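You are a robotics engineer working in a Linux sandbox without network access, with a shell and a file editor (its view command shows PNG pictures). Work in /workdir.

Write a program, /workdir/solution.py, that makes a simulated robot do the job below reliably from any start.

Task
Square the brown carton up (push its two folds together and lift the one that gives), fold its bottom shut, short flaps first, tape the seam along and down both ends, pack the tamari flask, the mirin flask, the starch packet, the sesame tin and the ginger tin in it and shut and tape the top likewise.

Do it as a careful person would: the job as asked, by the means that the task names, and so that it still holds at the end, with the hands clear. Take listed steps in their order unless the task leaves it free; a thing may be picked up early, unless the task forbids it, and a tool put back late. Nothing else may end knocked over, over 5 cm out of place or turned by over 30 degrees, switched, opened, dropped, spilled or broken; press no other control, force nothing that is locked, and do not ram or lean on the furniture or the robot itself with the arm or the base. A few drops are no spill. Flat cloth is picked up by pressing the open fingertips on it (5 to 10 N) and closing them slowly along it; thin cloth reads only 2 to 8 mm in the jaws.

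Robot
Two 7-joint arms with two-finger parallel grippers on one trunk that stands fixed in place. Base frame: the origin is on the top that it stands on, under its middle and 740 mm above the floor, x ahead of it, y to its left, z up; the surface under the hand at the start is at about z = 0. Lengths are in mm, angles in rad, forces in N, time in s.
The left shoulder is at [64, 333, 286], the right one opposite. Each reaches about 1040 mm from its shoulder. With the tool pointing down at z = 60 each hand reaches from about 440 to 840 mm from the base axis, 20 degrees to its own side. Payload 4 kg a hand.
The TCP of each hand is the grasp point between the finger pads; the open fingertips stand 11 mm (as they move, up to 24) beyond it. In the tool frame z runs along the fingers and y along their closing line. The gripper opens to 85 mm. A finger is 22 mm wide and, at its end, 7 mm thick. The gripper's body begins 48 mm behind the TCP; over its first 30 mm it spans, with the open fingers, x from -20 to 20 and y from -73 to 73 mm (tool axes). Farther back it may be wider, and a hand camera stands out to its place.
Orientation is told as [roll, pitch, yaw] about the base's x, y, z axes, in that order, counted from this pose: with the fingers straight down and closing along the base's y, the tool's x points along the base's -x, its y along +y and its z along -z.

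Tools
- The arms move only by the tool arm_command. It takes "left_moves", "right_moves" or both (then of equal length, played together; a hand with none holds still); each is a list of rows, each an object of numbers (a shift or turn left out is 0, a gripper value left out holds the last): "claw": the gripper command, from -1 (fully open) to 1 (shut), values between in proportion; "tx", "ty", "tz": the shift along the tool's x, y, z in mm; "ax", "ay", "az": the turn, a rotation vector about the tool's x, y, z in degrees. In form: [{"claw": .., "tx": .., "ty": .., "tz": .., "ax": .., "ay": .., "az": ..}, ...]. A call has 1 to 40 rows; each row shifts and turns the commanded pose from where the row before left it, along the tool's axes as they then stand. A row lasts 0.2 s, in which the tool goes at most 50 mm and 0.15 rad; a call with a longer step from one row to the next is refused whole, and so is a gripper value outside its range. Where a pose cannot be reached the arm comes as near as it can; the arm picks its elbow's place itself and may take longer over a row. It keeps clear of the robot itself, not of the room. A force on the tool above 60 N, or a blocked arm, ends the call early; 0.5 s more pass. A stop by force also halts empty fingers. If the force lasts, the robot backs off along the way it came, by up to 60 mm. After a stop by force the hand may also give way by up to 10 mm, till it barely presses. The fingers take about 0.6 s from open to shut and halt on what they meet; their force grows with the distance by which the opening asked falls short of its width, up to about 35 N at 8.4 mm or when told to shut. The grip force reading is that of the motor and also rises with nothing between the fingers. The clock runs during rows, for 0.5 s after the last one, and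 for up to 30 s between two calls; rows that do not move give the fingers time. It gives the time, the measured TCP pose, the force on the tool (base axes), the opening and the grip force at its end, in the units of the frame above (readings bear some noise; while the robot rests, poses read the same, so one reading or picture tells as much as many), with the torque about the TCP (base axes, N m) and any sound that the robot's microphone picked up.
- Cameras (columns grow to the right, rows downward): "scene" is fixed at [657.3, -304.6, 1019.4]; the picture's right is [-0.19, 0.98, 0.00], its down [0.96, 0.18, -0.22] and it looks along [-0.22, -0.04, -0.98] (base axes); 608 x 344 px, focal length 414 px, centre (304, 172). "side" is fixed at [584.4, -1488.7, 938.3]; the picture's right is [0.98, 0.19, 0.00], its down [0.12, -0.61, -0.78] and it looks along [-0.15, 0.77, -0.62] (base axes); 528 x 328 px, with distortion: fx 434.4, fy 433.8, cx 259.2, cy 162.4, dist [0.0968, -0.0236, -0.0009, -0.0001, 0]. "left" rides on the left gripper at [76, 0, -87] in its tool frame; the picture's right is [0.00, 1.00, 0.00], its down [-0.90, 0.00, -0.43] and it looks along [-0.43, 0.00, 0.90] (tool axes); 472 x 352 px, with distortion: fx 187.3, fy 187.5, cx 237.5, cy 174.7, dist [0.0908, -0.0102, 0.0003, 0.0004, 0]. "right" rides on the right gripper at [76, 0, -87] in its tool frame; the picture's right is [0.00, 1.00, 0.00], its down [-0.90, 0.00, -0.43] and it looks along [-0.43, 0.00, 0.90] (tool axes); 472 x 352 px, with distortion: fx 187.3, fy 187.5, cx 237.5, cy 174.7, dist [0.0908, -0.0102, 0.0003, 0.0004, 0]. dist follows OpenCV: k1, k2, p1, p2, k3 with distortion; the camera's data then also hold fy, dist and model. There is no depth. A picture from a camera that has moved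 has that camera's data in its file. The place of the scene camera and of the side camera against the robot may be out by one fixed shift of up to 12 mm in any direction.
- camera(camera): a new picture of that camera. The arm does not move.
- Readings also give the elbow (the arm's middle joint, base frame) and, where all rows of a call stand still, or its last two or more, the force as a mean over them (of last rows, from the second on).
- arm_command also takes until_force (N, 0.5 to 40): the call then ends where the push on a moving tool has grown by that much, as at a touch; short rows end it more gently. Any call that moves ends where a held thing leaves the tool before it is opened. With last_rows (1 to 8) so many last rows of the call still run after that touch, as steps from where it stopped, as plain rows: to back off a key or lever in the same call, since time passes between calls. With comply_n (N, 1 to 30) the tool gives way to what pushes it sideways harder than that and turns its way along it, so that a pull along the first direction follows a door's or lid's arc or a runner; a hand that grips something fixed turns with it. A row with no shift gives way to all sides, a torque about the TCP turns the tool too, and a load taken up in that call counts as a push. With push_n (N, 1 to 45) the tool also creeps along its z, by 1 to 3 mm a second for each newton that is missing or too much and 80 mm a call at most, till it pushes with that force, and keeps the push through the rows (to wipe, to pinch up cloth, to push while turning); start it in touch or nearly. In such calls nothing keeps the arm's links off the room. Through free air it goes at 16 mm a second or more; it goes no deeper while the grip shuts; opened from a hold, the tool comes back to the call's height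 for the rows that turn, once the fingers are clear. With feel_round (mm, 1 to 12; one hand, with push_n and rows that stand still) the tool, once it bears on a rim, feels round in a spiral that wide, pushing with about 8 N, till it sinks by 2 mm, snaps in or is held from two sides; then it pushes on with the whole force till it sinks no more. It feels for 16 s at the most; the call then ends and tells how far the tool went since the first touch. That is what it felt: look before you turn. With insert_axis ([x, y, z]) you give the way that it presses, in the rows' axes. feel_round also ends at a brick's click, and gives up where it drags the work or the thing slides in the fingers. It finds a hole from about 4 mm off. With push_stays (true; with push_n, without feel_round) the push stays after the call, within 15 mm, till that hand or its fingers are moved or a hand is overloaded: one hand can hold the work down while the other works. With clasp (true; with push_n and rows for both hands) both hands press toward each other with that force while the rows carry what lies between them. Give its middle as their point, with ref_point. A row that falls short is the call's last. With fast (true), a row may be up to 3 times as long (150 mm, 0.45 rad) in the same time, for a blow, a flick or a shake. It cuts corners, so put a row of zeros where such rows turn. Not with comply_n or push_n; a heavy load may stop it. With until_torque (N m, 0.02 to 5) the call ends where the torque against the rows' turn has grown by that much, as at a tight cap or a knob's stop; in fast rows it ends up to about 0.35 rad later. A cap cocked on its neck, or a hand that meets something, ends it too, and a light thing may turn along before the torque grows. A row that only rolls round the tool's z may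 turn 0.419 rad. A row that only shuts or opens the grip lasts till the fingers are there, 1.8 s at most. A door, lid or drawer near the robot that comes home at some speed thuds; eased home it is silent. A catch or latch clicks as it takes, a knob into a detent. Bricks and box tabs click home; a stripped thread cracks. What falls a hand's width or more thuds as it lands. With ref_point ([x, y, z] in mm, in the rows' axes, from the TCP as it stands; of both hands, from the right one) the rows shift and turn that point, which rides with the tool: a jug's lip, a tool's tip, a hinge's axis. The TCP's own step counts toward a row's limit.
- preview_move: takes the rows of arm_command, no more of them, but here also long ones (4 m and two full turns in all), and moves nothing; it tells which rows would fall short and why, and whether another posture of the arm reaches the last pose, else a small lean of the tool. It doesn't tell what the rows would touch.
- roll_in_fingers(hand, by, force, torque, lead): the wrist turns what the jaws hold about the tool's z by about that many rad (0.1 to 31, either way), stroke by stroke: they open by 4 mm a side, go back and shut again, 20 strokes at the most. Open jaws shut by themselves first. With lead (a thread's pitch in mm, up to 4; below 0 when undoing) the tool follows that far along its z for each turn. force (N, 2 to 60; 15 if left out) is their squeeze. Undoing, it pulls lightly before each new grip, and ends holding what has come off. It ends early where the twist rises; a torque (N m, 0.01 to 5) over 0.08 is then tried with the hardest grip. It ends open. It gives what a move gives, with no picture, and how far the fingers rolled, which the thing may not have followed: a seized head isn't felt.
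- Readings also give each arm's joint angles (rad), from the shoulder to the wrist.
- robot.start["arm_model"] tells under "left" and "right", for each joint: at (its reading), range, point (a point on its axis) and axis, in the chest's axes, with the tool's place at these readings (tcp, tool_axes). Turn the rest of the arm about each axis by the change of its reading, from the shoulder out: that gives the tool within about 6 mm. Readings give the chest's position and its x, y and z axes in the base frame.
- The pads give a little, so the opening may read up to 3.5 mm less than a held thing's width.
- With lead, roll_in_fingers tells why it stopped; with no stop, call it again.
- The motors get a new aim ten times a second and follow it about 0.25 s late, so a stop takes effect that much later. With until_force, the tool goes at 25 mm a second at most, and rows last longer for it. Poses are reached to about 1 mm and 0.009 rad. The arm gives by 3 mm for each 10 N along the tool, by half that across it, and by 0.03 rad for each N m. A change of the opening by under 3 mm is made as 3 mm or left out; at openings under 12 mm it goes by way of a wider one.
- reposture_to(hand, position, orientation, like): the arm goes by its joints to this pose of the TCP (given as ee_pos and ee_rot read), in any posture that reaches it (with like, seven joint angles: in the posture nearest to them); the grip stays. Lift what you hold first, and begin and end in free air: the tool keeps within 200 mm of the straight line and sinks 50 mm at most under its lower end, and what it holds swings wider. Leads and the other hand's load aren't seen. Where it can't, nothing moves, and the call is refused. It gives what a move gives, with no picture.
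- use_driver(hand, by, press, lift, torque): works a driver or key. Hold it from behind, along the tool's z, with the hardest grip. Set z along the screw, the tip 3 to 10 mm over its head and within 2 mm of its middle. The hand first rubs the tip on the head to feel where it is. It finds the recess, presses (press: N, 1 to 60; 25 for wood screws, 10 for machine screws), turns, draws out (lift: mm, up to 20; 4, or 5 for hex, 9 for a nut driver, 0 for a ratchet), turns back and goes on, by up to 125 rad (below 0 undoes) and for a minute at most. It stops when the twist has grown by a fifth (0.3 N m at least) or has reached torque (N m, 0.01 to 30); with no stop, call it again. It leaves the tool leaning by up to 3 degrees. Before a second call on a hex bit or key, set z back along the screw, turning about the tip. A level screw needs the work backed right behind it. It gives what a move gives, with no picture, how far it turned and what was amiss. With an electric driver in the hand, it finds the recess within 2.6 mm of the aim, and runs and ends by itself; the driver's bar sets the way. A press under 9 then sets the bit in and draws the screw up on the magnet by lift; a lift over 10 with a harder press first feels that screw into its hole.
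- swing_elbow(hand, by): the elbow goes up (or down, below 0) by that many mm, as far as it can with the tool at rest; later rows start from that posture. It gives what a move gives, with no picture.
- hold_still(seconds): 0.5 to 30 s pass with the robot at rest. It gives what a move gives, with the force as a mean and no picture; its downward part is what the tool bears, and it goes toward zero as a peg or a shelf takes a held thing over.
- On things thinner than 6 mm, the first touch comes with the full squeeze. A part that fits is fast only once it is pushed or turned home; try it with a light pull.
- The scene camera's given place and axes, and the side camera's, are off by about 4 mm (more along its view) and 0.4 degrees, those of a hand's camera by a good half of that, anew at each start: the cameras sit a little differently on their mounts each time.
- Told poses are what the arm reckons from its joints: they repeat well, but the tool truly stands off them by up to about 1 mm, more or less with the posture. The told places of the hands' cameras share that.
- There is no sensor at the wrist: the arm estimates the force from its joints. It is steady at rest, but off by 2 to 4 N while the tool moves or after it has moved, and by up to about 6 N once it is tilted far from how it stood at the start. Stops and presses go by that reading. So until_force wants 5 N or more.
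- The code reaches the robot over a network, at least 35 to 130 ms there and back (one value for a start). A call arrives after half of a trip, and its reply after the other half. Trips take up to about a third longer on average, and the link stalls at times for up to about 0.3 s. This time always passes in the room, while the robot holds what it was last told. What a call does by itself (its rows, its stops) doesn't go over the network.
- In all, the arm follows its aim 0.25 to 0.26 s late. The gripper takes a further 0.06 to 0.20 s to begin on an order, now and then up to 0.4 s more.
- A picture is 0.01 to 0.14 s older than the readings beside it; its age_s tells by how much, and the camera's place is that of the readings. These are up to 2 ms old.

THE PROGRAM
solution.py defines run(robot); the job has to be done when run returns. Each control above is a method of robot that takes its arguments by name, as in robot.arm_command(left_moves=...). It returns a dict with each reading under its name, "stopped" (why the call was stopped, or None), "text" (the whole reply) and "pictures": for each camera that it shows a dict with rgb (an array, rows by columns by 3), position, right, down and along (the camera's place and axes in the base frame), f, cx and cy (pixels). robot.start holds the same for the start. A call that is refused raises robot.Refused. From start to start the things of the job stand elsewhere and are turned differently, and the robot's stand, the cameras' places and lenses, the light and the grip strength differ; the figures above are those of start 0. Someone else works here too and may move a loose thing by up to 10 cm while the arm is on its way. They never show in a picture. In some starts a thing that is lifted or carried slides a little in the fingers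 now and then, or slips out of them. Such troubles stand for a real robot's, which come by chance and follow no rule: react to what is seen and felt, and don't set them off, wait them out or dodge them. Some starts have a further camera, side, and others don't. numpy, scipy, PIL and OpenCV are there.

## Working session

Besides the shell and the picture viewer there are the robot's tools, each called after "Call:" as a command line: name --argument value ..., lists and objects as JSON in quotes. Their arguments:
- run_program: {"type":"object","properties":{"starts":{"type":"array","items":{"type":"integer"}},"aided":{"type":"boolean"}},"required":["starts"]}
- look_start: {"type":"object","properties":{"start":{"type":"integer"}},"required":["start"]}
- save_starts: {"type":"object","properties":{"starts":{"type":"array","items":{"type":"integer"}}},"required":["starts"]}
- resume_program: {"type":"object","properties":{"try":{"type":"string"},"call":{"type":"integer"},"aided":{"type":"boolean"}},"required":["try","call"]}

Start 0 reads:
t: 0.0
left_ee_pos: [373.8, -40.9, 274.9]
left_ee_rot: [0.0, 0.0, 0.0]
left_force: [0.0, 0.0, 0.0]
left_wrist_torque: [0.0, 0.0, 0.0]
left_gripper_width: 85.1
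left_grip_force: 0.1
left_joint angles: [0.892, 0.447, 0.042, 1.384, -0.019, 1.312, 2.292]
left_elbow: [178.1, 191.9, 665.0]
right_ee_pos: [470.0, -587.2, 260.9]
right_ee_rot: [0.0, -0.002, 0.0]
right_force: [0.0, 0.0, 0.0]
right_wrist_torque: [0.0, 0.0, 0.0]
right_gripper_width: 85.1
right_grip_force: 0.0
right_joint angles: [-0.274, 0.469, 0.456, 1.435, -0.209, 1.286, -2.396]
right_elbow: [244.0, -387.9, 660.0]
chest position: [-0.1, 0.0, 286.0]
chest axes: [[1.0, 0.0, 0.0], [0.0, 1.0, 0.0], [0.0, 0.0, 1.0]]
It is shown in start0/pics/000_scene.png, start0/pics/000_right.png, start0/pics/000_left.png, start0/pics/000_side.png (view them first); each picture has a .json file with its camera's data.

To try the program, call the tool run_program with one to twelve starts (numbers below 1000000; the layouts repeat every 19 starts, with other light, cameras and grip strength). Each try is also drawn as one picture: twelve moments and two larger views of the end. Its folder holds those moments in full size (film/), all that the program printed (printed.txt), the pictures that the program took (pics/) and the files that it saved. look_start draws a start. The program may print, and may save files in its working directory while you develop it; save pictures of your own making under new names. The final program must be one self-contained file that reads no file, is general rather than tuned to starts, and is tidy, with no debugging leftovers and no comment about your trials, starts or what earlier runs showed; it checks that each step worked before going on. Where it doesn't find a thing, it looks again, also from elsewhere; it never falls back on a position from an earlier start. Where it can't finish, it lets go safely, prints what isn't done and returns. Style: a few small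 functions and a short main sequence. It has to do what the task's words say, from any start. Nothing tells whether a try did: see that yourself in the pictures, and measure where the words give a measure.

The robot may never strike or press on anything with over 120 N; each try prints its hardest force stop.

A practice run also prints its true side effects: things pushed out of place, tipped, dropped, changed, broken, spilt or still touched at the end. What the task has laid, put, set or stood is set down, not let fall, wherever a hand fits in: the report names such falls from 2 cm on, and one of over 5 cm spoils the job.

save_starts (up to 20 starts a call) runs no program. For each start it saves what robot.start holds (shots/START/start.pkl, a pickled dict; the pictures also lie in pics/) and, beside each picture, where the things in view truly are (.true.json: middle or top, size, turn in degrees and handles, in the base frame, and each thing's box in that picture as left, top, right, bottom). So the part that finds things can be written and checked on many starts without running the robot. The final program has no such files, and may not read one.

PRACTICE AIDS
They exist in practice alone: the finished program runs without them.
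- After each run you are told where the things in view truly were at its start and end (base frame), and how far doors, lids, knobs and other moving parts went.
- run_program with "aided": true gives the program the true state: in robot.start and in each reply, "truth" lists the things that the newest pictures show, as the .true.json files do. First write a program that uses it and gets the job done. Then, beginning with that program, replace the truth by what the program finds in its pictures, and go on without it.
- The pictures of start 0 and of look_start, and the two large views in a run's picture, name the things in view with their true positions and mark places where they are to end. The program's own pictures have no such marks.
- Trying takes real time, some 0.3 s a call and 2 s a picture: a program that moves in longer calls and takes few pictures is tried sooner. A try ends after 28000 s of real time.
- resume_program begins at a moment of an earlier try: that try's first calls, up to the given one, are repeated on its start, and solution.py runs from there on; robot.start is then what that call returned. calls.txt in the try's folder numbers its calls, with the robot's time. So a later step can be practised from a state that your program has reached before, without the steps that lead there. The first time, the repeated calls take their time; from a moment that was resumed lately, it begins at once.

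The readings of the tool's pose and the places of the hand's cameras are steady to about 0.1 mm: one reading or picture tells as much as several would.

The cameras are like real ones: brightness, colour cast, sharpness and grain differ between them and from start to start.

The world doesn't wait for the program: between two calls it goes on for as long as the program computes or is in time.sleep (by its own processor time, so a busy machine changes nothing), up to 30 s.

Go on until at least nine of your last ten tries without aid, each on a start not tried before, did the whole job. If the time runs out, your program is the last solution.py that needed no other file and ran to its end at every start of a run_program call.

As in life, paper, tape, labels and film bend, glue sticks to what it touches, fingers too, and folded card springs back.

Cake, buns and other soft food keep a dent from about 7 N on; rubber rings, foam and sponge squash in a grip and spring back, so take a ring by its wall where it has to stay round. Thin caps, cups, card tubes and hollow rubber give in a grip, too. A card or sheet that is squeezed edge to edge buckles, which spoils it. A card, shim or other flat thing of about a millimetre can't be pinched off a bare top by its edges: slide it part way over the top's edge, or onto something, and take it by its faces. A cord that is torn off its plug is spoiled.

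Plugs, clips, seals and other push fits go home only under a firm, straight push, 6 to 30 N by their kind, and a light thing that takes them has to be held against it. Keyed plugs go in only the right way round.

```bash
cd /workdir; ls -laR . | head -60; cat start0/pics/*.json | head -150
```

```text
.:
total 16
drwxr-xr-x  4 agent agent 4096 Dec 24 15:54 .
drwxr-xr-x 22 root  root  4096 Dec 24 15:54 ..
drwxr-xr-x  2 agent agent 4096 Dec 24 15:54 pics
drwxr-xr-x  3 agent agent 4096 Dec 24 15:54 start0

./pics:
total 8
drwxr-xr-x 2 agent agent 4096 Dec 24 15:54 .
drwxr-xr-x 4 agent agent 4096 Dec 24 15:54 ..

./start0:
total 12
drwxr-xr-x 3 agent agent 4096 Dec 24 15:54 .
drwxr-xr-x 4 agent agent 4096 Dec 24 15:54 ..
drwxr-xr-x 2 agent agent 4096 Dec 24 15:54 pics

./start0/pics:
total 1176
drwxr-xr-x 2 agent agent   4096 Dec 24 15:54 .
drwxr-xr-x 3 agent agent   4096 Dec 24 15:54 ..
-rw-r--r-- 1 agent agent    271 Jan  1  1970 000_left.json
-rw-r--r-- 1 agent agent 236163 Jan  1  1970 000_left.png
-rw-r--r-- 1 agent agent    273 Jan  1  1970 000_right.json
-rw-r--r-- 1 agent agent 275810 Jan  1  1970 000_right.png
-rw-r--r-- 1 agent agent    194 Jan  1  1970 000_scene.json
-rw-r--r-- 1 agent agent 374636 Jan  1  1970 000_scene.png
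-rw-r--r-- 1 agent agent    275 Jan  1  1970 000_side.json
-rw-r--r-- 1 agent agent 284515 Jan  1  1970 000_side.png
{"position": [299.0, -40.2, 362.6], "right": [0.0005, 1.0, -0.0009], "down": [0.9027, -0.0001, 0.4304], "along": [0.4304, -0.001, -0.9027], "f": 187.3, "cx": 237.5, "cy": 174.7, "fy": 187.5, "dist": [0.0908, -0.0102, 0.0003, 0.0004, 0], "model": "radial", "age_s": 0.108}{"position": [394.0, -587.9, 347.2], "right": [0.0003, 1.0, -0.0003], "down": [0.9023, -0.0001, 0.4311], "along": [0.4311, -0.0004, -0.9023], "f": 187.3, "cx": 237.5, "cy": 174.7, "fy": 187.5, "dist": [0.0908, -0.0102, 0.0003, 0.0004, 0], "model": "radial", "age_s": 0.087}{"position": [657.3, -304.6, 1019.4], "right": [-0.1867, 0.9824, 0.0], "down": [0.958, 0.1821, -0.2215], "along": [-0.2176, -0.0414, -0.9752], "f": 414.5, "cx": 304.0, "cy": 172.0, "age_s": 0.1}{"position": [584.4, -1488.7, 938.3], "right": [0.9813, 0.1924, 0.0], "down": [0.1195, -0.6096, -0.7836], "along": [-0.1508, 0.769, -0.6212], "f": 434.4, "cx": 259.2, "cy": 162.4, "fy": 433.8, "dist": [0.0968, -0.0236, -0.0009, -0.0001, 0], "model": "radial", "age_s": 0.087}
```

View /workdir/start0/pics/000_scene.png

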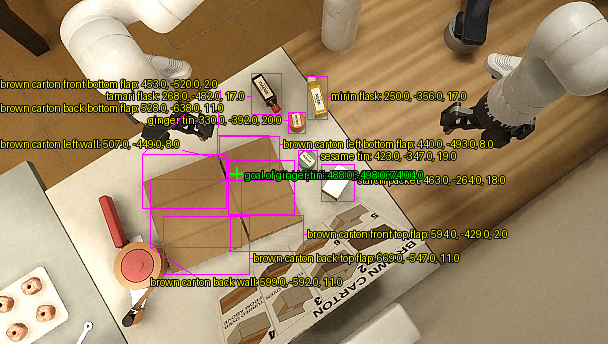

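View /workdir/start0/pics/000_side.png

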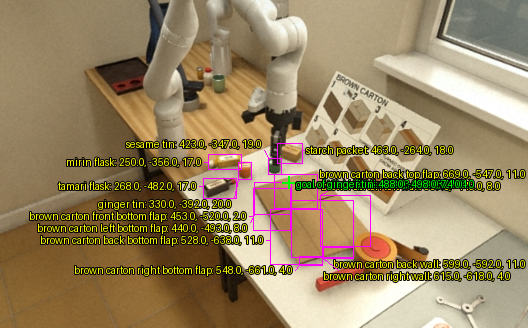

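View /workdir/start0/pics/000_left.png

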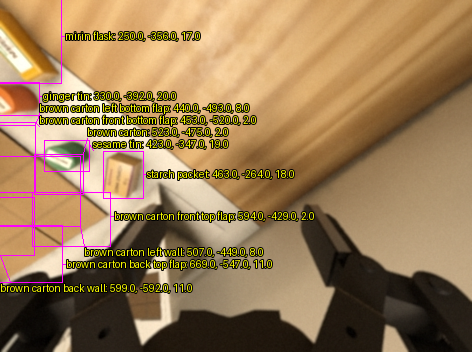

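View /workdir/start0/pics/000_right.png

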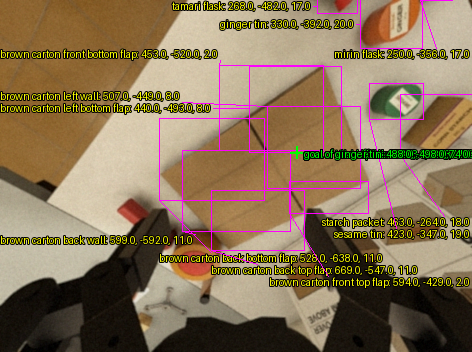

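Call:
save_starts --starts '[0,1,2,3,4,5,6,7,8,9,10,11,12,13,14,15,16,17,18]'

```text
shots/0: start.pkl, pics/000_scene.true.json, pics/000_right.true.json, pics/000_left.true.json, pics/000_side.true.json
shots/1: start.pkl, pics/000_scene.true.json, pics/000_right.true.json, pics/000_left.true.json, pics/000_side.true.json
shots/2: start.pkl, pics/000_scene.true.json, pics/000_right.true.json, pics/000_left.true.json, pics/000_side.true.json
shots/3: start.pkl, pics/000_scene.true.json, pics/000_right.true.json, pics/000_left.true.json, pics/000_side.true.json
shots/4: start.pkl, pics/000_scene.true.json, pics/000_right.true.json, pics/000_left.true.json, pics/000_side.true.json
shots/5: start.pkl, pics/000_scene.true.json, pics/000_right.true.json, pics/000_left.true.json, pics/000_side.true.json
shots/6: start.pkl, pics/000_scene.true.json, pics/000_right.true.json, pics/000_left.true.json, pics/000_side.true.json
shots/7: start.pkl, pics/000_scene.true.json, pics/000_right.true.json, pics/000_left.true.json, pics/000_side.true.json
shots/8: start.pkl, pics/000_scene.true.json, pics/000_right.true.json, pics/000_left.true.json, pics/000_side.true.json
shots/9: start.pkl, pics/000_scene.true.json, pics/000_right.true.json, pics/000_left.true.json, pics/000_side.true.json
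shots/10: start.pkl, pics/000_scene.true.json, pics/000_right.true.json, pics/000_left.true.json, pics/000_side.true.json
shots/11: start.pkl, pics/000_scene.true.json, pics/000_right.true.json, pics/000_left.true.json, pics/000_side.true.json
shots/12: start.pkl, pics/000_scene.true.json, pics/000_right.true.json, pics/000_left.true.json, pics/000_side.true.json
shots/13: start.pkl, pics/000_scene.true.json, pics/000_right.true.json, pics/000_left.true.json, pics/000_side.true.json
shots/14: start.pkl, pics/000_scene.true.json, pics/000_right.true.json, pics/000_left.true.json, pics/000_side.true.json
shots/15: start.pkl, pics/000_scene.true.json, pics/000_right.true.json, pics/000_left.true.json, pics/000_side.true.json
shots/16: start.pkl, pics/000_scene.true.json, pics/000_right.true.json, pics/000_left.true.json, pics/000_side.true.json
shots/17: start.pkl, pics/000_scene.true.json, pics/000_right.true.json, pics/000_left.true.json, pics/000_side.true.json
shots/18: start.pkl, pics/000_scene.true.json, pics/000_right.true.json, pics/000_left.true.json, pics/000_side.true.json
```

```bash
cd /workdir; nproc; free -g; python3 -V; pip list 2>/dev/null | head -50
```

```text
2
               total        used        free      shared  buff/cache   available
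Mem:               3           0           3           0           0           3
Swap:              0           0           0
Python 3.13.15
```

```bash
cd /workdir; ls shots/0 shots/0/pics; python3 -c "
import json
d=json.load(open('shots/0/pics/000_scene.true.json'))
print(type(d))
for x in (d if isinstance(d,list) else d.items()): print(x)
"; python3 -c "
import pickle
d=pickle.load(open('shots/0/start.pkl','rb'))
for k,v in d.items():
    if k=='pictures':
        for c,p in v.items(): print(c,{a:(b if a!='rgb' else b.shape) for a,b in p.items()})
    else: print(k,':',v)
"; python3 -c "
import numpy, scipy, cv2, PIL; print(numpy.__version__, scipy.__version__, cv2.__version__, PIL.__version__)
try:
    import matplotlib; print(matplotlib.__version__)
except Exception as e: print(e)
"; which gcc g++ cc
```

```text
shots/0:
pics
start.pkl

shots/0/pics:
000_left.json
000_left.png
000_left.true.json
000_right.json
000_right.png
000_right.true.json
000_scene.json
000_scene.png
000_scene.true.json
000_side.json
000_side.png
000_side.true.json
<class 'dict'>
('time_s', 0.0)
('things', [{'name': 'brown carton', 'centre': [523.0, -475.0, 2.0], 'size': [200.0, 96.0, 4.0], 'yaw': -57.0, 'tilt': 0, 'foot_top_z': [0.0, 4.0]}, {'name': 'tamari flask', 'centre': [268.0, -482.0, 17.0], 'size': [108.0, 33.0, 33.0], 'yaw': 43.0, 'tilt': 0, 'foot_top_z': [0.0, 33.0], 'box': [251, 73, 281, 114]}, {'name': 'brown carton inside', 'top': [488.0, -498.0, 74.0], 'size': [188.0, 128.0], 'yaw': -57.0}, {'name': 'mirin flask', 'centre': [250.0, -356.0, 17.0], 'size': [108.0, 33.0, 33.0], 'yaw': -156.0, 'tilt': 0, 'foot_top_z': [0.0, 33.0], 'box': [307, 76, 327, 119]}, {'name': 'starch packet', 'centre': [463.0, -264.0, 18.0], 'size': [75.0, 45.0, 36.0], 'yaw': 158.0, 'tilt': 0, 'foot_top_z':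 [0.0, 36.0], 'box': [321, 164, 354, 201]}, {'name': 'sesame tin', 'centre': [423.0, -347.0, 19.0], 'size': [45.0, 45.0, 38.0], 'yaw': 56.0, 'tilt': 0, 'foot_top_z': [0.0, 38.0], 'box': [298, 150, 317, 171]}, {'name': 'ginger tin', 'centre': [330.0, -392.0, 20.0], 'size': [43.0, 43.0, 40.0], 'yaw': -159.0, 'tilt': 0, 'foot_top_z': [0.0, 40.0], 'box': [288, 112, 305, 133]}, {'name': 'brown carton back bottom flap', 'centre': [528.0, -638.0, 11.0], 'handles': [[523.0, -680.0, 11.0]], 'moves': 'turns', 'axis': [0.54, -0.84, 0.0], 'pivot': [558.0, -618.0, 11.0], 'now': 0.0, 'shut_open': [90.0, 0.0], 'box': [142, 154, 226, 208]}, {'name': 'brown carton front bottom flap', 'centre': [453.0, -520.0, 2.0], 'handles': [[412.0, -508.0, 2.0]], 'moves': 'turns', 'axis': [-0.54, 0.84, 0.0], 'pivot': [483.0, -501.0, 2.0], 'now': 0.0, 'shut_open': [90.0, 0.0], 'box': [217, 135, 269, 179]}, {'name': 'brown carton left bottom flap', 'centre': [440.0, -493.0, 8.0], 'handles': [[429.0, -526.0, 9.0]], 'moves': 'turns', 'axis': [0.54, -0.84, 0.03], 'pivot': [470.0, -473.0, 8.0], 'now': 0.0, 'shut_open': [90.0, 0.0], 'box': [219, 136, 279, 180]}, {'name': 'brown carton right bottom flap', 'centre': [548.0, -661.0, 4.0], 'handles': [[513.0, -657.0, 3.0]], 'moves': 'turns', 'axis': [-0.54, 0.84, -0.03], 'pivot': [578.0, -642.0, 4.0], 'now': -0.0, 'shut_open': [90.0, 0.0]}, {'name': 'brown carton back wall', 'centre': [599.0, -592.0, 11.0], 'moves': 'turns', 'axis': [-0.84, -0.54, 0.0], 'pivot': [653.0, -676.0, 9.0], 'now': 178.0, 'shut_open': [90.0, 0.0], 'box': [150, 179, 241, 247]}, {'name': 'brown carton left wall', 'centre': [507.0, -449.0, 8.0], 'moves': 'turns', 'axis': [-0.84, -0.54, 0.0], 'pivot': [545.0, -508.0, 9.0], 'now': 2.0, 'shut_open': [90.0, 0.0], 'box': [228, 160, 294, 214]},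 {'name': 'brown carton right wall', 'centre': [615.0, -618.0, 4.0], 'moves': 'turns', 'axis': [-0.84, -0.54, 0.0], 'pivot': [577.0, -559.0, 4.0], 'now': 2.0, 'shut_open': [90.0, 0.0]}, {'name': 'brown carton back top flap', 'centre': [669.0, -547.0, 11.0], 'handles': [[692.0, -532.0, 11.0]], 'moves': 'turns', 'axis': [-0.54, 0.84, 0.0], 'pivot': [639.0, -566.0, 11.0], 'now': 0.0, 'shut_open': [90.0, 0.0], 'box': [163, 216, 249, 274]}, {'name': 'brown carton front top flap', 'centre': [594.0, -429.0, 2.0], 'handles': [[617.0, -415.0, 2.0]], 'moves': 'turns', 'axis': [0.54, -0.84, 0.0], 'pivot': [564.0, -449.0, 2.0], 'now': 0.0, 'shut_open': [90.0, 0.0], 'box': [230, 215, 303, 251]}])
stopped : None
text : t: 0.0
left_ee_pos: [373.8, -40.9, 274.9]
left_ee_rot: [0.0, 0.0, 0.0]
left_force: [0.0, 0.0, 0.0]
left_wrist_torque: [0.0, 0.0, 0.0]
left_gripper_width: 85.1
left_grip_force: 0.1
left_joint angles: [0.892, 0.447, 0.042, 1.384, -0.019, 1.312, 2.292]
left_elbow: [178.1, 191.9, 665.0]
right_ee_pos: [470.0, -587.2, 260.9]
right_ee_rot: [0.0, -0.002, 0.0]
right_force: [0.0, 0.0, 0.0]
right_wrist_torque: [0.0, 0.0, 0.0]
right_gripper_width: 85.1
right_grip_force: 0.0
right_joint angles: [-0.274, 0.469, 0.456, 1.435, -0.209, 1.286, -2.396]
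right_elbow: [244.0, -387.9, 660.0]
chest position: [-0.1, 0.0, 286.0]
chest axes: [[1.0, 0.0, 0.0], [0.0, 1.0, 0.0], [0.0, 0.0, 1.0]]
t : 0.0
left_ee_pos : [373.8, -40.9, 274.9]
left_ee_rot : [0.0, 0.0, 0.0]
left_force : [0.0, 0.0, 0.0]
left_wrist_torque : [0.0, 0.0, 0.0]
left_gripper_width : 85.1
left_grip_force : 0.1
left_joint angles : [0.892, 0.447, 0.042, 1.384, -0.019, 1.312, 2.292]
left_elbow : [178.1, 191.9, 665.0]
right_ee_pos : [470.0, -587.2, 260.9]
right_ee_rot : [0.0, -0.002, 0.0]
right_force : [0.0, 0.0, 0.0]
right_wrist_torque : [0.0, 0.0, 0.0]
right_gripper_width : 85.1
right_grip_force : 0.0
right_joint angles : [-0.274, 0.469, 0.456, 1.435, -0.209, 1.286, -2.396]
right_elbow : [244.0, -387.9, 660.0]
chest position : [-0.1, 0.0, 286.0]
chest axes : [[1.0, 0.0, 0.0], [0.0, 1.0, 0.0], [0.0, 0.0, 1.0]]
scene {'position': array([ 657.3, -304.6, 1019.4]), 'right': array([-0.1867,  0.9824,  0.    ]), 'down': array([ 0.958 ,  0.1821, -0.2215]), 'along': array([-0.2176, -0.0414, -0.9752]), 'f': 414.5, 'cx': 304.0, 'cy': 172.0, 'age_s': 0.1, 'rgb': (344, 608, 3)}
right {'position': array([ 394. , -587.9,  347.2]), 'right': array([ 3.e-04,  1.e+00, -3.e-04]), 'down': array([ 9.023e-01, -1.000e-04,  4.311e-01]), 'along': array([ 4.311e-01, -4.000e-04, -9.023e-01]), 'f': 187.3, 'cx': 237.5, 'cy': 174.7, 'fy': 187.5, 'dist': array([ 0.0908, -0.0102,  0.0003,  0.0004,  0.    ]), 'model': 'radial', 'age_s': 0.087, 'rgb': (352, 472, 3)}
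left {'position': array([299. , -40.2, 362.6]), 'right': array([ 5.e-04,  1.e+00, -9.e-04]), 'down': array([ 9.027e-01, -1.000e-04,  4.304e-01]), 'along': array([ 0.4304, -0.001 , -0.9027]), 'f': 187.3, 'cx': 237.5, 'cy': 174.7, 'fy': 187.5, 'dist': array([ 0.0908, -0.0102,  0.0003,  0.0004,  0.    ]), 'model': 'radial', 'age_s': 0.108, 'rgb': (352, 472, 3)}
side {'position': array([  584.4, -1488.7,   938.3]), 'right': array([0.9813, 0.1924, 0.    ]), 'down': array([ 0.1195, -0.6096, -0.7836]), 'along': array([-0.1508,  0.769 , -0.6212]), 'f': 434.4, 'cx': 259.2, 'cy': 162.4, 'fy': 433.8, 'dist': array([ 0.0968, -0.0236, -0.0009, -0.0001,  0.    ]), 'model': 'radial', 'age_s': 0.087, 'rgb': (328, 528, 3)}
arm_model : {'left': {'at': [0.89186, 0.44646, 0.04154, 1.38317, -0.01833, 1.31266, 2.29179], 'range': [[-3.05433, 3.05433], [-2.19911, 2.19911], [-3.05433, 3.05433], [0.03491, 2.53073], [-3.05433, 3.05433], [-2.04204, 2.04204], [-3.05433, 3.05433]], 'point': [[60.0, 330.0, -128.3], [64.2, 333.4, 0.0], [126.2, 266.7, 189.8], [178.4, 191.8, 379.4], [306.6, 36.3, 326.0], [374.1, -40.8, 298.9], [374.0, -40.8, 131.5]], 'axis': [[0.0, 0.0, -1.0], [0.7783, 0.6279, 0.0], [0.2711, -0.3361, 0.902], [0.7541, 0.6565, 0.0179], [0.6382, -0.7261, -0.2557], [0.7511, 0.6602, 0.0002], [-0.0001, 0.0004, -1.0]], 'slides': [False, False, False, False, False, False, False], 'tcp': [373.9, -40.8, -10.6], 'tool_axes': [[-1.0, 0.0, 0.0001], [0.0, 1.0, 0.0004], [-0.0001, 0.0004, -1.0]]}, 'right': {'at': [-0.27402, 0.46897, 0.45571, 1.43396, -0.20996, 1.28631, -2.39564], 'range': [[-3.05433, 3.05433], [-2.19911, 2.19911], [-3.05433, 3.05433], [0.03491, 2.53073], [-3.05433, 3.05433], [-2.04204, 2.04204], [-3.05433, 3.05433]], 'point': [[60.0, -330.0, -128.3], [58.5, -335.2, 0.0], [148.4, -367.0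, 187.7], [243.9, -388.0, 374.1], [394.8, -518.8, 314.4], [469.6, -587.7, 284.7], [469.9, -587.4, 117.2]], 'axis': [[0.0, 0.0, 1.0], [0.2707, 0.9627, 0.0], [-0.4351, 0.1223, -0.892], [0.621, 0.7582, -0.1989], [-0.7053, 0.6512, 0.2804], [0.6786, 0.7345, 0.0012], [-0.001, -0.0008, 1.0]], 'slides': [False, False, False, False, False, False, False], 'tcp': [470.1, -587.3, -24.8], 'tool_axes': [[-1.0, 0.0, -0.001], [0.0, 1.0, 0.0008], [0.001, 0.0008, -1.0]]}}
2.3.5 1.16.1 4.12.0 12.3.0
No module named 'matplotlib'which: no gcc in (/usr/local/sbin:/usr/local/bin:/usr/sbin:/usr/bin:/sbin:/bin)
which: no g++ in (/usr/local/sbin:/usr/local/bin:/usr/sbin:/usr/bin:/sbin:/bin)
which: no cc in (/usr/local/sbin:/usr/local/bin:/usr/sbin:/usr/bin:/sbin:/bin)
```

```bash
cd /workdir; mkdir -p v; python3 -c "
import pickle, cv2, numpy as np
for s in range(19):
    d=pickle.load(open(f'shots/{s}/start.pkl','rb'))
    for c,p in d['pictures'].items():
        im=cv2.resize(p['rgb'][:,:,::-1],None,fx=2.5,fy=2.5,interpolation=cv2.INTER_CUBIC)
        cv2.imwrite(f'v/s{s}_{c}.png',im)
    print(s,{c:p['rgb'].shape for c,p in d['pictures'].items()}, d['left_ee_pos'], d['right_ee_pos'], d['chest position'])
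"
```

```text
0 {'scene': (344, 608, 3), 'right': (352, 472, 3), 'left': (352, 472, 3), 'side': (328, 528, 3)} [373.8, -40.9, 274.9] [470.0, -587.2, 260.9] [-0.1, 0.0, 286.0]
1 {'scene': (344, 608, 3), 'right': (352, 472, 3), 'left': (352, 472, 3), 'side': (328, 528, 3)} [372.4, -53.8, 337.9] [422.9, -637.7, 316.2] [0.0, 0.1, 285.9]
2 {'scene': (344, 608, 3), 'right': (352, 472, 3), 'left': (352, 472, 3), 'side': (328, 528, 3)} [376.1, -1.9, 233.7] [412.8, -580.2, 304.0] [-0.0, -0.1, 285.8]
3 {'scene': (344, 608, 3), 'right': (352, 472, 3), 'left': (352, 472, 3), 'side': (328, 528, 3)} [374.7, -34.7, 259.2] [422.0, -509.4, 257.0] [0.1, -0.1, 285.9]
4 {'scene': (344, 608, 3), 'right': (352, 472, 3), 'left': (352, 472, 3), 'side': (328, 528, 3)} [372.7, -52.2, 269.4] [462.6, -554.6, 270.3] [0.0, -0.0, 285.8]
5 {'scene': (344, 608, 3), 'right': (352, 472, 3), 'left': (352, 472, 3), 'side': (328, 528, 3)} [542.7, -3.3, 337.3] [507.2, -536.8, 279.9] [-0.1, 0.0, 285.8]
6 {'scene': (344, 608, 3), 'right': (352, 472, 3), 'left': (352, 472, 3), 'side': (328, 528, 3)} [371.5, -59.5, 339.5] [388.4, -517.6, 327.0] [0.1, 0.1, 285.8]
7 {'scene': (344, 608, 3), 'right': (352, 472, 3), 'left': (352, 472, 3), 'side': (328, 528, 3)} [372.0, -60.5, 319.6] [449.7, -563.5, 284.5] [0.1, -0.1, 285.8]
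8 {'scene': (344, 608, 3), 'right': (352, 472, 3), 'left': (352, 472, 3), 'side': (328, 528, 3)} [539.6, -61.5, 309.8] [458.2, -530.3, 285.2] [-0.1, 0.2, 285.7]
9 {'scene': (344, 608, 3), 'right': (352, 472, 3), 'left': (352, 472, 3), 'side': (328, 528, 3)} [539.3, -66.9, 316.5] [404.3, -516.3, 279.2] [-0.1, 0.1, 285.9]
10 {'scene': (344, 608, 3), 'right': (352, 472, 3), 'left': (352, 472, 3), 'side': (328, 528, 3)} [453.2, -77.8, 317.9] [438.2, -560.6, 294.5] [0.0, 0.1, 285.7]
11 {'scene': (344, 608, 3), 'right': (352, 472, 3), 'left': (352, 472, 3), 'side': (328, 528, 3)} [542.9, -24.1, 321.7] [448.1, -603.7, 246.4] [0.0, -0.2, 285.7]
12 {'scene': (344, 608, 3), 'right': (352, 472, 3), 'left': (352, 472, 3), 'side': (328, 528, 3)} [451.6, -88.8, 263.9] [473.8, -497.6, 257.5] [0.1, -0.0, 285.9]
13 {'scene': (344, 608, 3), 'right': (352, 472, 3), 'left': (352, 472, 3), 'side': (328, 528, 3)} [374.9, -32.6, 330.4] [211.0, -781.4, 239.0] [-0.0, 0.1, 285.9]
14 {'scene': (344, 608, 3), 'right': (352, 472, 3), 'left': (352, 472, 3), 'side': (328, 528, 3)} [376.0, -1.4, 269.5] [412.5, -628.8, 277.0] [-0.0, -0.1, 285.7]
15 {'scene': (344, 608, 3), 'right': (352, 472, 3), 'left': (352, 472, 3), 'side': (328, 528, 3)} [372.1, -55.8, 279.1] [416.8, -626.3, 328.4] [0.1, -0.1, 285.8]
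16 {'scene': (344, 608, 3), 'right': (352, 472, 3), 'left': (352, 472, 3), 'side': (328, 528, 3)} [376.8, -15.4, 246.3] [482.7, -593.4, 249.4] [-0.2, 0.1, 285.8]
17 {'scene': (344, 608, 3), 'right': (352, 472, 3), 'left': (352, 472, 3), 'side': (328, 528, 3)} [539.6, -64.4, 290.4] [470.5, -598.1, 297.3] [-0.2, -0.1, 285.7]
18 {'scene': (344, 608, 3), 'right': (352, 472, 3), 'left': (352, 472, 3), 'side': (328, 528, 3)} [453.6, -76.8, 341.9] [426.5, -459.1, 254.2] [0.1, 0.1, 285.6]
```

View /workdir/v/s0_scene.png

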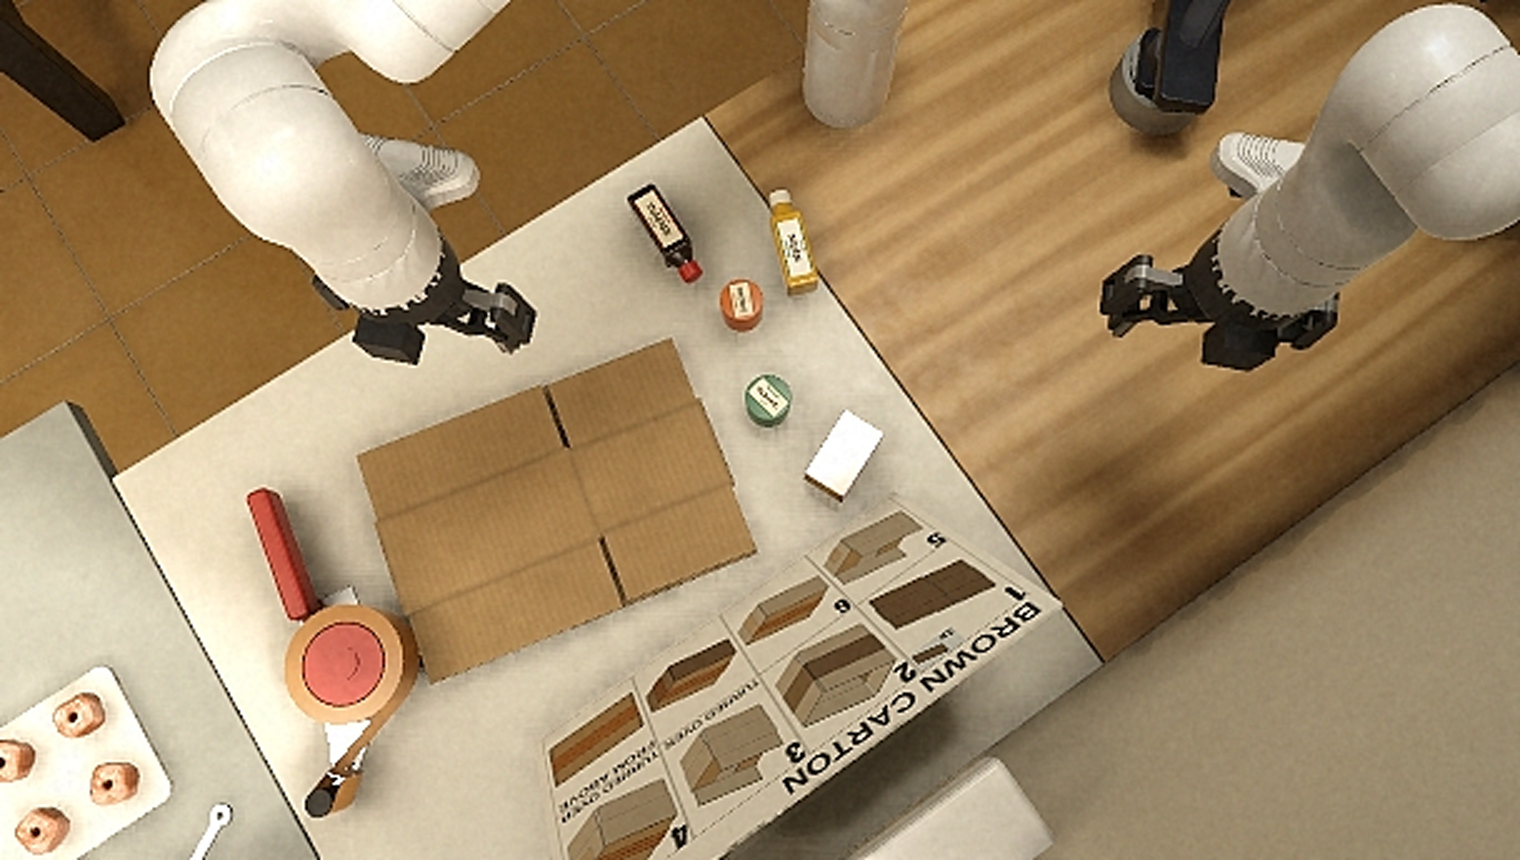

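View /workdir/v/s0_side.png

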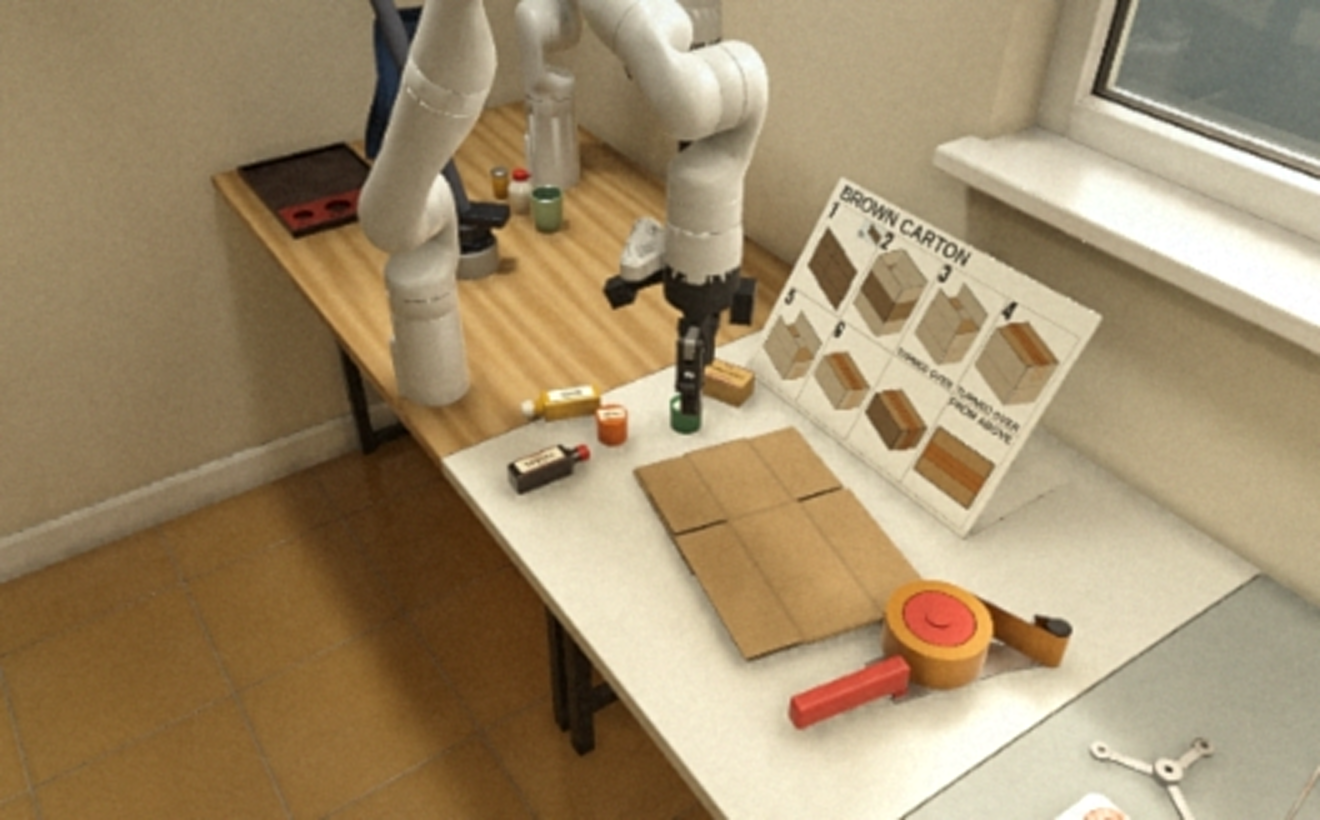

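```bash
cd /workdir; python3 -c "
import pickle, cv2, numpy as np
for name,rng in (('a',range(0,9)),('b',range(9,19))):
  for c in ('scene','side'):
    ims=[]
    for s in rng:
        d=pickle.load(open(f'shots/{s}/start.pkl','rb'))
        im=d['pictures'][c]['rgb'][:,:,::-1].copy()
        cv2.putText(im,str(s),(5,25),0,1,(0,255,0),2)
        ims.append(im)
    while len(ims)%3: ims.append(np.zeros_like(ims[0]))
    cv2.imwrite(f'v/all_{c}_{name}.png',np.vstack([np.hstack(ims[i:i+3]) for i in range(0,len(ims),3)]))
import json
for s in range(19):
    T={}
    for c in ('scene','side','left','right'):
        for t in json.load(open(f'shots/{s}/pics/000_{c}.true.json'))['things']: T[t['name']]=t
    print(s, [(n,t.get('centre',t.get('top')),t.get('size'),t.get('yaw')) for n,t in T.items() if 'flap' not in n and 'wall' not in n])
"
```

```text
0 [('brown carton', [523.0, -475.0, 2.0], [200.0, 96.0, 4.0], -57.0), ('tamari flask', [268.0, -482.0, 17.0], [108.0, 33.0, 33.0], 43.0), ('brown carton inside', [488.0, -498.0, 74.0], [188.0, 128.0], -57.0), ('mirin flask', [250.0, -356.0, 17.0], [108.0, 33.0, 33.0], -156.0), ('starch packet', [463.0, -264.0, 18.0], [75.0, 45.0, 36.0], 158.0), ('sesame tin', [423.0, -347.0, 19.0], [45.0, 45.0, 38.0], 56.0), ('ginger tin', [330.0, -392.0, 20.0], [43.0, 43.0, 40.0], -159.0)]
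1 [('brown carton', [427.0, -583.0, 2.0], [200.0, 96.0, 4.0], -30.0), ('tamari flask', [279.0, -423.0, 17.0], [108.0, 33.0, 33.0], 156.0), ('brown carton inside', [406.0, -619.0, 74.0], [188.0, 128.0], -30.0), ('mirin flask', [372.0, -335.0, 17.0], [108.0, 33.0, 33.0], 154.0), ('starch packet', [532.0, -375.0, 18.0], [75.0, 45.0, 36.0], -147.0), ('sesame tin', [458.0, -278.0, 19.0], [45.0, 45.0, 38.0], -152.0), ('ginger tin', [243.0, -510.0, 20.0], [43.0, 43.0, 40.0], 68.0), ('red tape gun', [701.0, -727.0, 29.0], [307.0, 125.0, 58.0], 45.0)]
2 [('brown carton', [477.0, -697.0, 2.0], [200.0, 96.0, 4.0], -41.0), ('tamari flask', [335.0, -547.0, 17.0], [108.0, 33.0, 33.0], -66.0), ('brown carton inside', [450.0, -728.0, 74.0], [188.0, 128.0], -41.0), ('mirin flask', [315.0, -410.0, 17.0], [108.0, 33.0, 33.0], 115.0), ('starch packet', [429.0, -491.0, 18.0], [75.0, 45.0, 36.0], 138.0), ('sesame tin', [404.0, -359.0, 19.0], [45.0, 45.0, 38.0], 169.0), ('ginger tin', [549.0, -486.0, 20.0], [43.0, 43.0, 40.0], 151.0)]
3 [('brown carton', [422.0, -502.0, 2.0], [200.0, 96.0, 4.0], -53.0), ('tamari flask', [211.0, -491.0, 17.0], [108.0, 33.0, 33.0], -105.0), ('brown carton inside', [389.0, -527.0, 74.0], [188.0, 128.0], -53.0), ('mirin flask', [281.0, -375.0, 17.0], [108.0, 33.0, 33.0], -45.0), ('starch packet', [331.0, -287.0, 18.0], [75.0, 45.0, 36.0], 30.0), ('sesame tin', [398.0, -211.0, 19.0], [45.0, 45.0, 38.0], -22.0), ('ginger tin', [503.0, -323.0, 20.0], [43.0, 43.0, 40.0], -163.0)]
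4 [('brown carton', [454.0, -555.0, 2.0], [200.0, 96.0, 4.0], -73.0), ('tamari flask', [310.0, -435.0, 17.0], [108.0, 33.0, 33.0], 111.0), ('brown carton inside', [414.0, -567.0, 74.0], [188.0, 128.0], -73.0), ('mirin flask', [536.0, -387.0, 17.0], [108.0, 33.0, 33.0], 154.0), ('starch packet', [414.0, -185.0, 18.0], [75.0, 45.0, 36.0], -86.0), ('sesame tin', [356.0, -309.0, 19.0], [45.0, 45.0, 38.0], -48.0), ('ginger tin', [440.0, -330.0, 20.0], [43.0, 43.0, 40.0], -47.0)]
5 [('tamari flask', [261.0, -511.0, 17.0], [108.0, 33.0, 33.0], -32.0), ('brown carton inside', [409.0, -588.0, 74.0], [188.0, 128.0], -45.0), ('mirin flask', [419.0, -318.0, 17.0], [108.0, 33.0, 33.0], -132.0), ('starch packet', [351.0, -393.0, 18.0], [75.0, 45.0, 36.0], 141.0), ('sesame tin', [409.0, -222.0, 19.0], [45.0, 45.0, 38.0], -140.0), ('ginger tin', [354.0, -294.0, 20.0], [43.0, 43.0, 40.0], 160.0)]
6 [('brown carton', [472.0, -557.0, 2.0], [200.0, 96.0, 4.0], 41.0), ('tamari flask', [251.0, -516.0, 17.0], [108.0, 33.0, 33.0], -25.0), ('brown carton inside', [500.0, -589.0, 74.0], [188.0, 128.0], 41.0), ('mirin flask', [324.0, -426.0, 17.0], [108.0, 33.0, 33.0], 67.0), ('starch packet', [461.0, -280.0, 18.0], [75.0, 45.0, 36.0], -63.0), ('sesame tin', [282.0, -327.0, 19.0], [45.0, 45.0, 38.0], -79.0), ('ginger tin', [411.0, -368.0, 20.0], [43.0, 43.0, 40.0], 96.0)]
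7 [('brown carton', [439.0, -558.0, 2.0], [200.0, 96.0, 4.0], -45.0), ('tamari flask', [227.0, -487.0, 17.0], [108.0, 33.0, 33.0], -42.0), ('brown carton inside', [409.0, -588.0, 74.0], [188.0, 128.0], -45.0), ('mirin flask', [280.0, -434.0, 17.0], [108.0, 33.0, 33.0], -49.0), ('starch packet', [335.0, -376.0, 18.0], [75.0, 45.0, 36.0], -40.0), ('sesame tin', [484.0, -279.0, 19.0], [45.0, 45.0, 38.0], 156.0), ('ginger tin', [515.0, -415.0, 20.0], [43.0, 43.0, 40.0], 119.0)]
8 [('brown carton', [502.0, -675.0, 2.0], [200.0, 96.0, 4.0], -30.0), ('tamari flask', [284.0, -583.0, 17.0], [108.0, 33.0, 33.0], -38.0), ('brown carton inside', [481.0, -711.0, 74.0], [188.0, 128.0], -30.0), ('mirin flask', [356.0, -509.0, 17.0], [108.0, 33.0, 33.0], -49.0), ('starch packet', [494.0, -444.0, 18.0], [75.0, 45.0, 36.0], -51.0), ('sesame tin', [406.0, -402.0, 19.0], [45.0, 45.0, 38.0], -31.0), ('ginger tin', [508.0, -352.0, 20.0], [43.0, 43.0, 40.0], -151.0), ('carton leaflet', [823.0, -395.0, 133.0], [420.0, 193.0, 265.0], -40.0)]
9 [('brown carton', [467.0, -435.0, 2.0], [200.0, 96.0, 4.0], -39.0), ('tamari flask', [189.0, -460.0, 17.0], [108.0, 33.0, 33.0], -4.0), ('brown carton inside', [440.0, -467.0, 74.0], [188.0, 128.0], -39.0), ('mirin flask', [361.0, -193.0, 17.0], [108.0, 33.0, 33.0], 130.0), ('starch packet', [309.0, -357.0, 18.0], [75.0, 45.0, 36.0], 25.0), ('sesame tin', [455.0, -243.0, 19.0], [45.0, 45.0, 38.0], -157.0), ('ginger tin', [366.0, -292.0, 20.0], [43.0, 43.0, 40.0], -138.0), ('carton leaflet', [682.0, -237.0, 133.0], [420.0, 193.0, 265.0], -50.0)]
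10 [('brown carton', [509.0, -678.0, 2.0], [200.0, 96.0, 4.0], -26.0), ('tamari flask', [309.0, -577.0, 17.0], [108.0, 33.0, 33.0], -56.0), ('brown carton inside', [491.0, -716.0, 74.0], [188.0, 128.0], -26.0), ('mirin flask', [348.0, -518.0, 17.0], [108.0, 33.0, 33.0], -56.0), ('starch packet', [427.0, -421.0, 18.0], [75.0, 45.0, 36.0], -163.0), ('sesame tin', [391.0, -340.0, 19.0], [45.0, 45.0, 38.0], 136.0), ('ginger tin', [553.0, -364.0, 20.0], [43.0, 43.0, 40.0], 65.0)]
11 [('brown carton', [510.0, -629.0, 2.0], [200.0, 96.0, 4.0], -45.0), ('tamari flask', [225.0, -512.0, 17.0], [108.0, 33.0, 33.0], -172.0), ('brown carton inside', [480.0, -658.0, 74.0], [188.0, 128.0], -45.0), ('mirin flask', [347.0, -388.0, 17.0], [108.0, 33.0, 33.0], 107.0), ('starch packet', [482.0, -446.0, 18.0], [75.0, 45.0, 36.0], 135.0), ('sesame tin', [394.0, -518.0, 19.0], [45.0, 45.0, 38.0], 68.0), ('ginger tin', [556.0, -355.0, 20.0], [43.0, 43.0, 40.0], -20.0)]
12 [('brown carton', [439.0, -619.0, 2.0], [200.0, 96.0, 4.0], -39.0), ('tamari flask', [239.0, -528.0, 17.0], [108.0, 33.0, 33.0], -40.0), ('brown carton inside', [413.0, -651.0, 74.0], [188.0, 128.0], -39.0), ('mirin flask', [404.0, -390.0, 17.0], [108.0, 33.0, 33.0], -5.0), ('starch packet', [260.0, -373.0, 18.0], [75.0, 45.0, 36.0], -174.0), ('sesame tin', [370.0, -230.0, 19.0], [45.0, 45.0, 38.0], 25.0), ('ginger tin', [520.0, -326.0, 20.0], [43.0, 43.0, 40.0], 39.0)]
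13 [('brown carton', [437.0, -586.0, 2.0], [200.0, 96.0, 4.0], -37.0), ('tamari flask', [196.0, -507.0, 17.0], [108.0, 33.0, 33.0], 125.0), ('brown carton inside', [412.0, -620.0, 74.0], [188.0, 128.0], -37.0), ('mirin flask', [268.0, -446.0, 17.0], [108.0, 33.0, 33.0], -67.0), ('starch packet', [303.0, -303.0, 18.0], [75.0, 45.0, 36.0], 167.0), ('sesame tin', [360.0, -411.0, 19.0], [45.0, 45.0, 38.0], -144.0), ('ginger tin', [477.0, -327.0, 20.0], [43.0, 43.0, 40.0], 138.0)]
14 [('tamari flask', [235.0, -528.0, 17.0], [108.0, 33.0, 33.0], -21.0), ('brown carton inside', [409.0, -588.0, 74.0], [188.0, 128.0], -45.0), ('mirin flask', [280.0, -434.0, 17.0], [108.0, 33.0, 33.0], -49.0), ('starch packet', [335.0, -376.0, 18.0], [75.0, 45.0, 36.0], -40.0), ('sesame tin', [494.0, -271.0, 19.0], [45.0, 45.0, 38.0], 35.0), ('ginger tin', [422.0, -245.0, 20.0], [43.0, 43.0, 40.0], 58.0), ('red tape gun', [710.0, -774.0, 29.0], [307.0, 125.0, 58.0], 45.0)]
15 [('brown carton', [533.0, -620.0, 2.0], [200.0, 96.0, 4.0], -34.0), ('tamari flask', [233.0, -543.0, 17.0], [108.0, 33.0, 33.0], -46.0), ('brown carton inside', [510.0, -655.0, 74.0], [188.0, 128.0], -34.0), ('mirin flask', [592.0, -432.0, 17.0], [108.0, 33.0, 33.0], -61.0), ('starch packet', [397.0, -515.0, 18.0], [75.0, 45.0, 36.0], -125.0), ('sesame tin', [483.0, -446.0, 19.0], [45.0, 45.0, 38.0], 142.0), ('ginger tin', [311.0, -495.0, 20.0], [43.0, 43.0, 40.0], 104.0)]
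16 [('tamari flask', [179.0, -423.0, 17.0], [108.0, 33.0, 33.0], 146.0), ('brown carton inside', [402.0, -610.0, 74.0], [188.0, 128.0], -59.0), ('mirin flask', [292.0, -426.0, 17.0], [108.0, 33.0, 33.0], -53.0), ('starch packet', [363.0, -367.0, 18.0], [75.0, 45.0, 36.0], -59.0), ('sesame tin', [287.0, -304.0, 19.0], [45.0, 45.0, 38.0], -45.0), ('ginger tin', [490.0, -398.0, 20.0], [43.0, 43.0, 40.0], -13.0)]
17 [('tamari flask', [286.0, -540.0, 17.0], [108.0, 33.0, 33.0], 83.0), ('brown carton inside', [448.0, -615.0, 74.0], [188.0, 128.0], -48.0), ('mirin flask', [587.0, -422.0, 17.0], [108.0, 33.0, 33.0], 13.0), ('starch packet', [410.0, -423.0, 18.0], [75.0, 45.0, 36.0], -167.0), ('sesame tin', [374.0, -330.0, 19.0], [45.0, 45.0, 38.0], 117.0), ('ginger tin', [547.0, -342.0, 20.0], [43.0, 43.0, 40.0], -149.0)]
18 [('brown carton', [441.0, -607.0, 2.0], [200.0, 96.0, 4.0], -52.0), ('tamari flask', [237.0, -413.0, 17.0], [108.0, 33.0, 33.0], 150.0), ('brown carton inside', [408.0, -634.0, 74.0], [188.0, 128.0], -52.0), ('mirin flask', [381.0, -211.0, 17.0], [108.0, 33.0, 33.0], 37.0), ('starch packet', [357.0, -341.0, 18.0], [75.0, 45.0, 36.0], 128.0), ('sesame tin', [365.0, -467.0, 19.0], [45.0, 45.0, 38.0], -164.0), ('ginger tin', [445.0, -323.0, 20.0], [43.0, 43.0, 40.0], 79.0), ('carton leaflet', [706.0, -290.0, 133.0], [420.0, 193.0, 265.0], -53.0)]
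```

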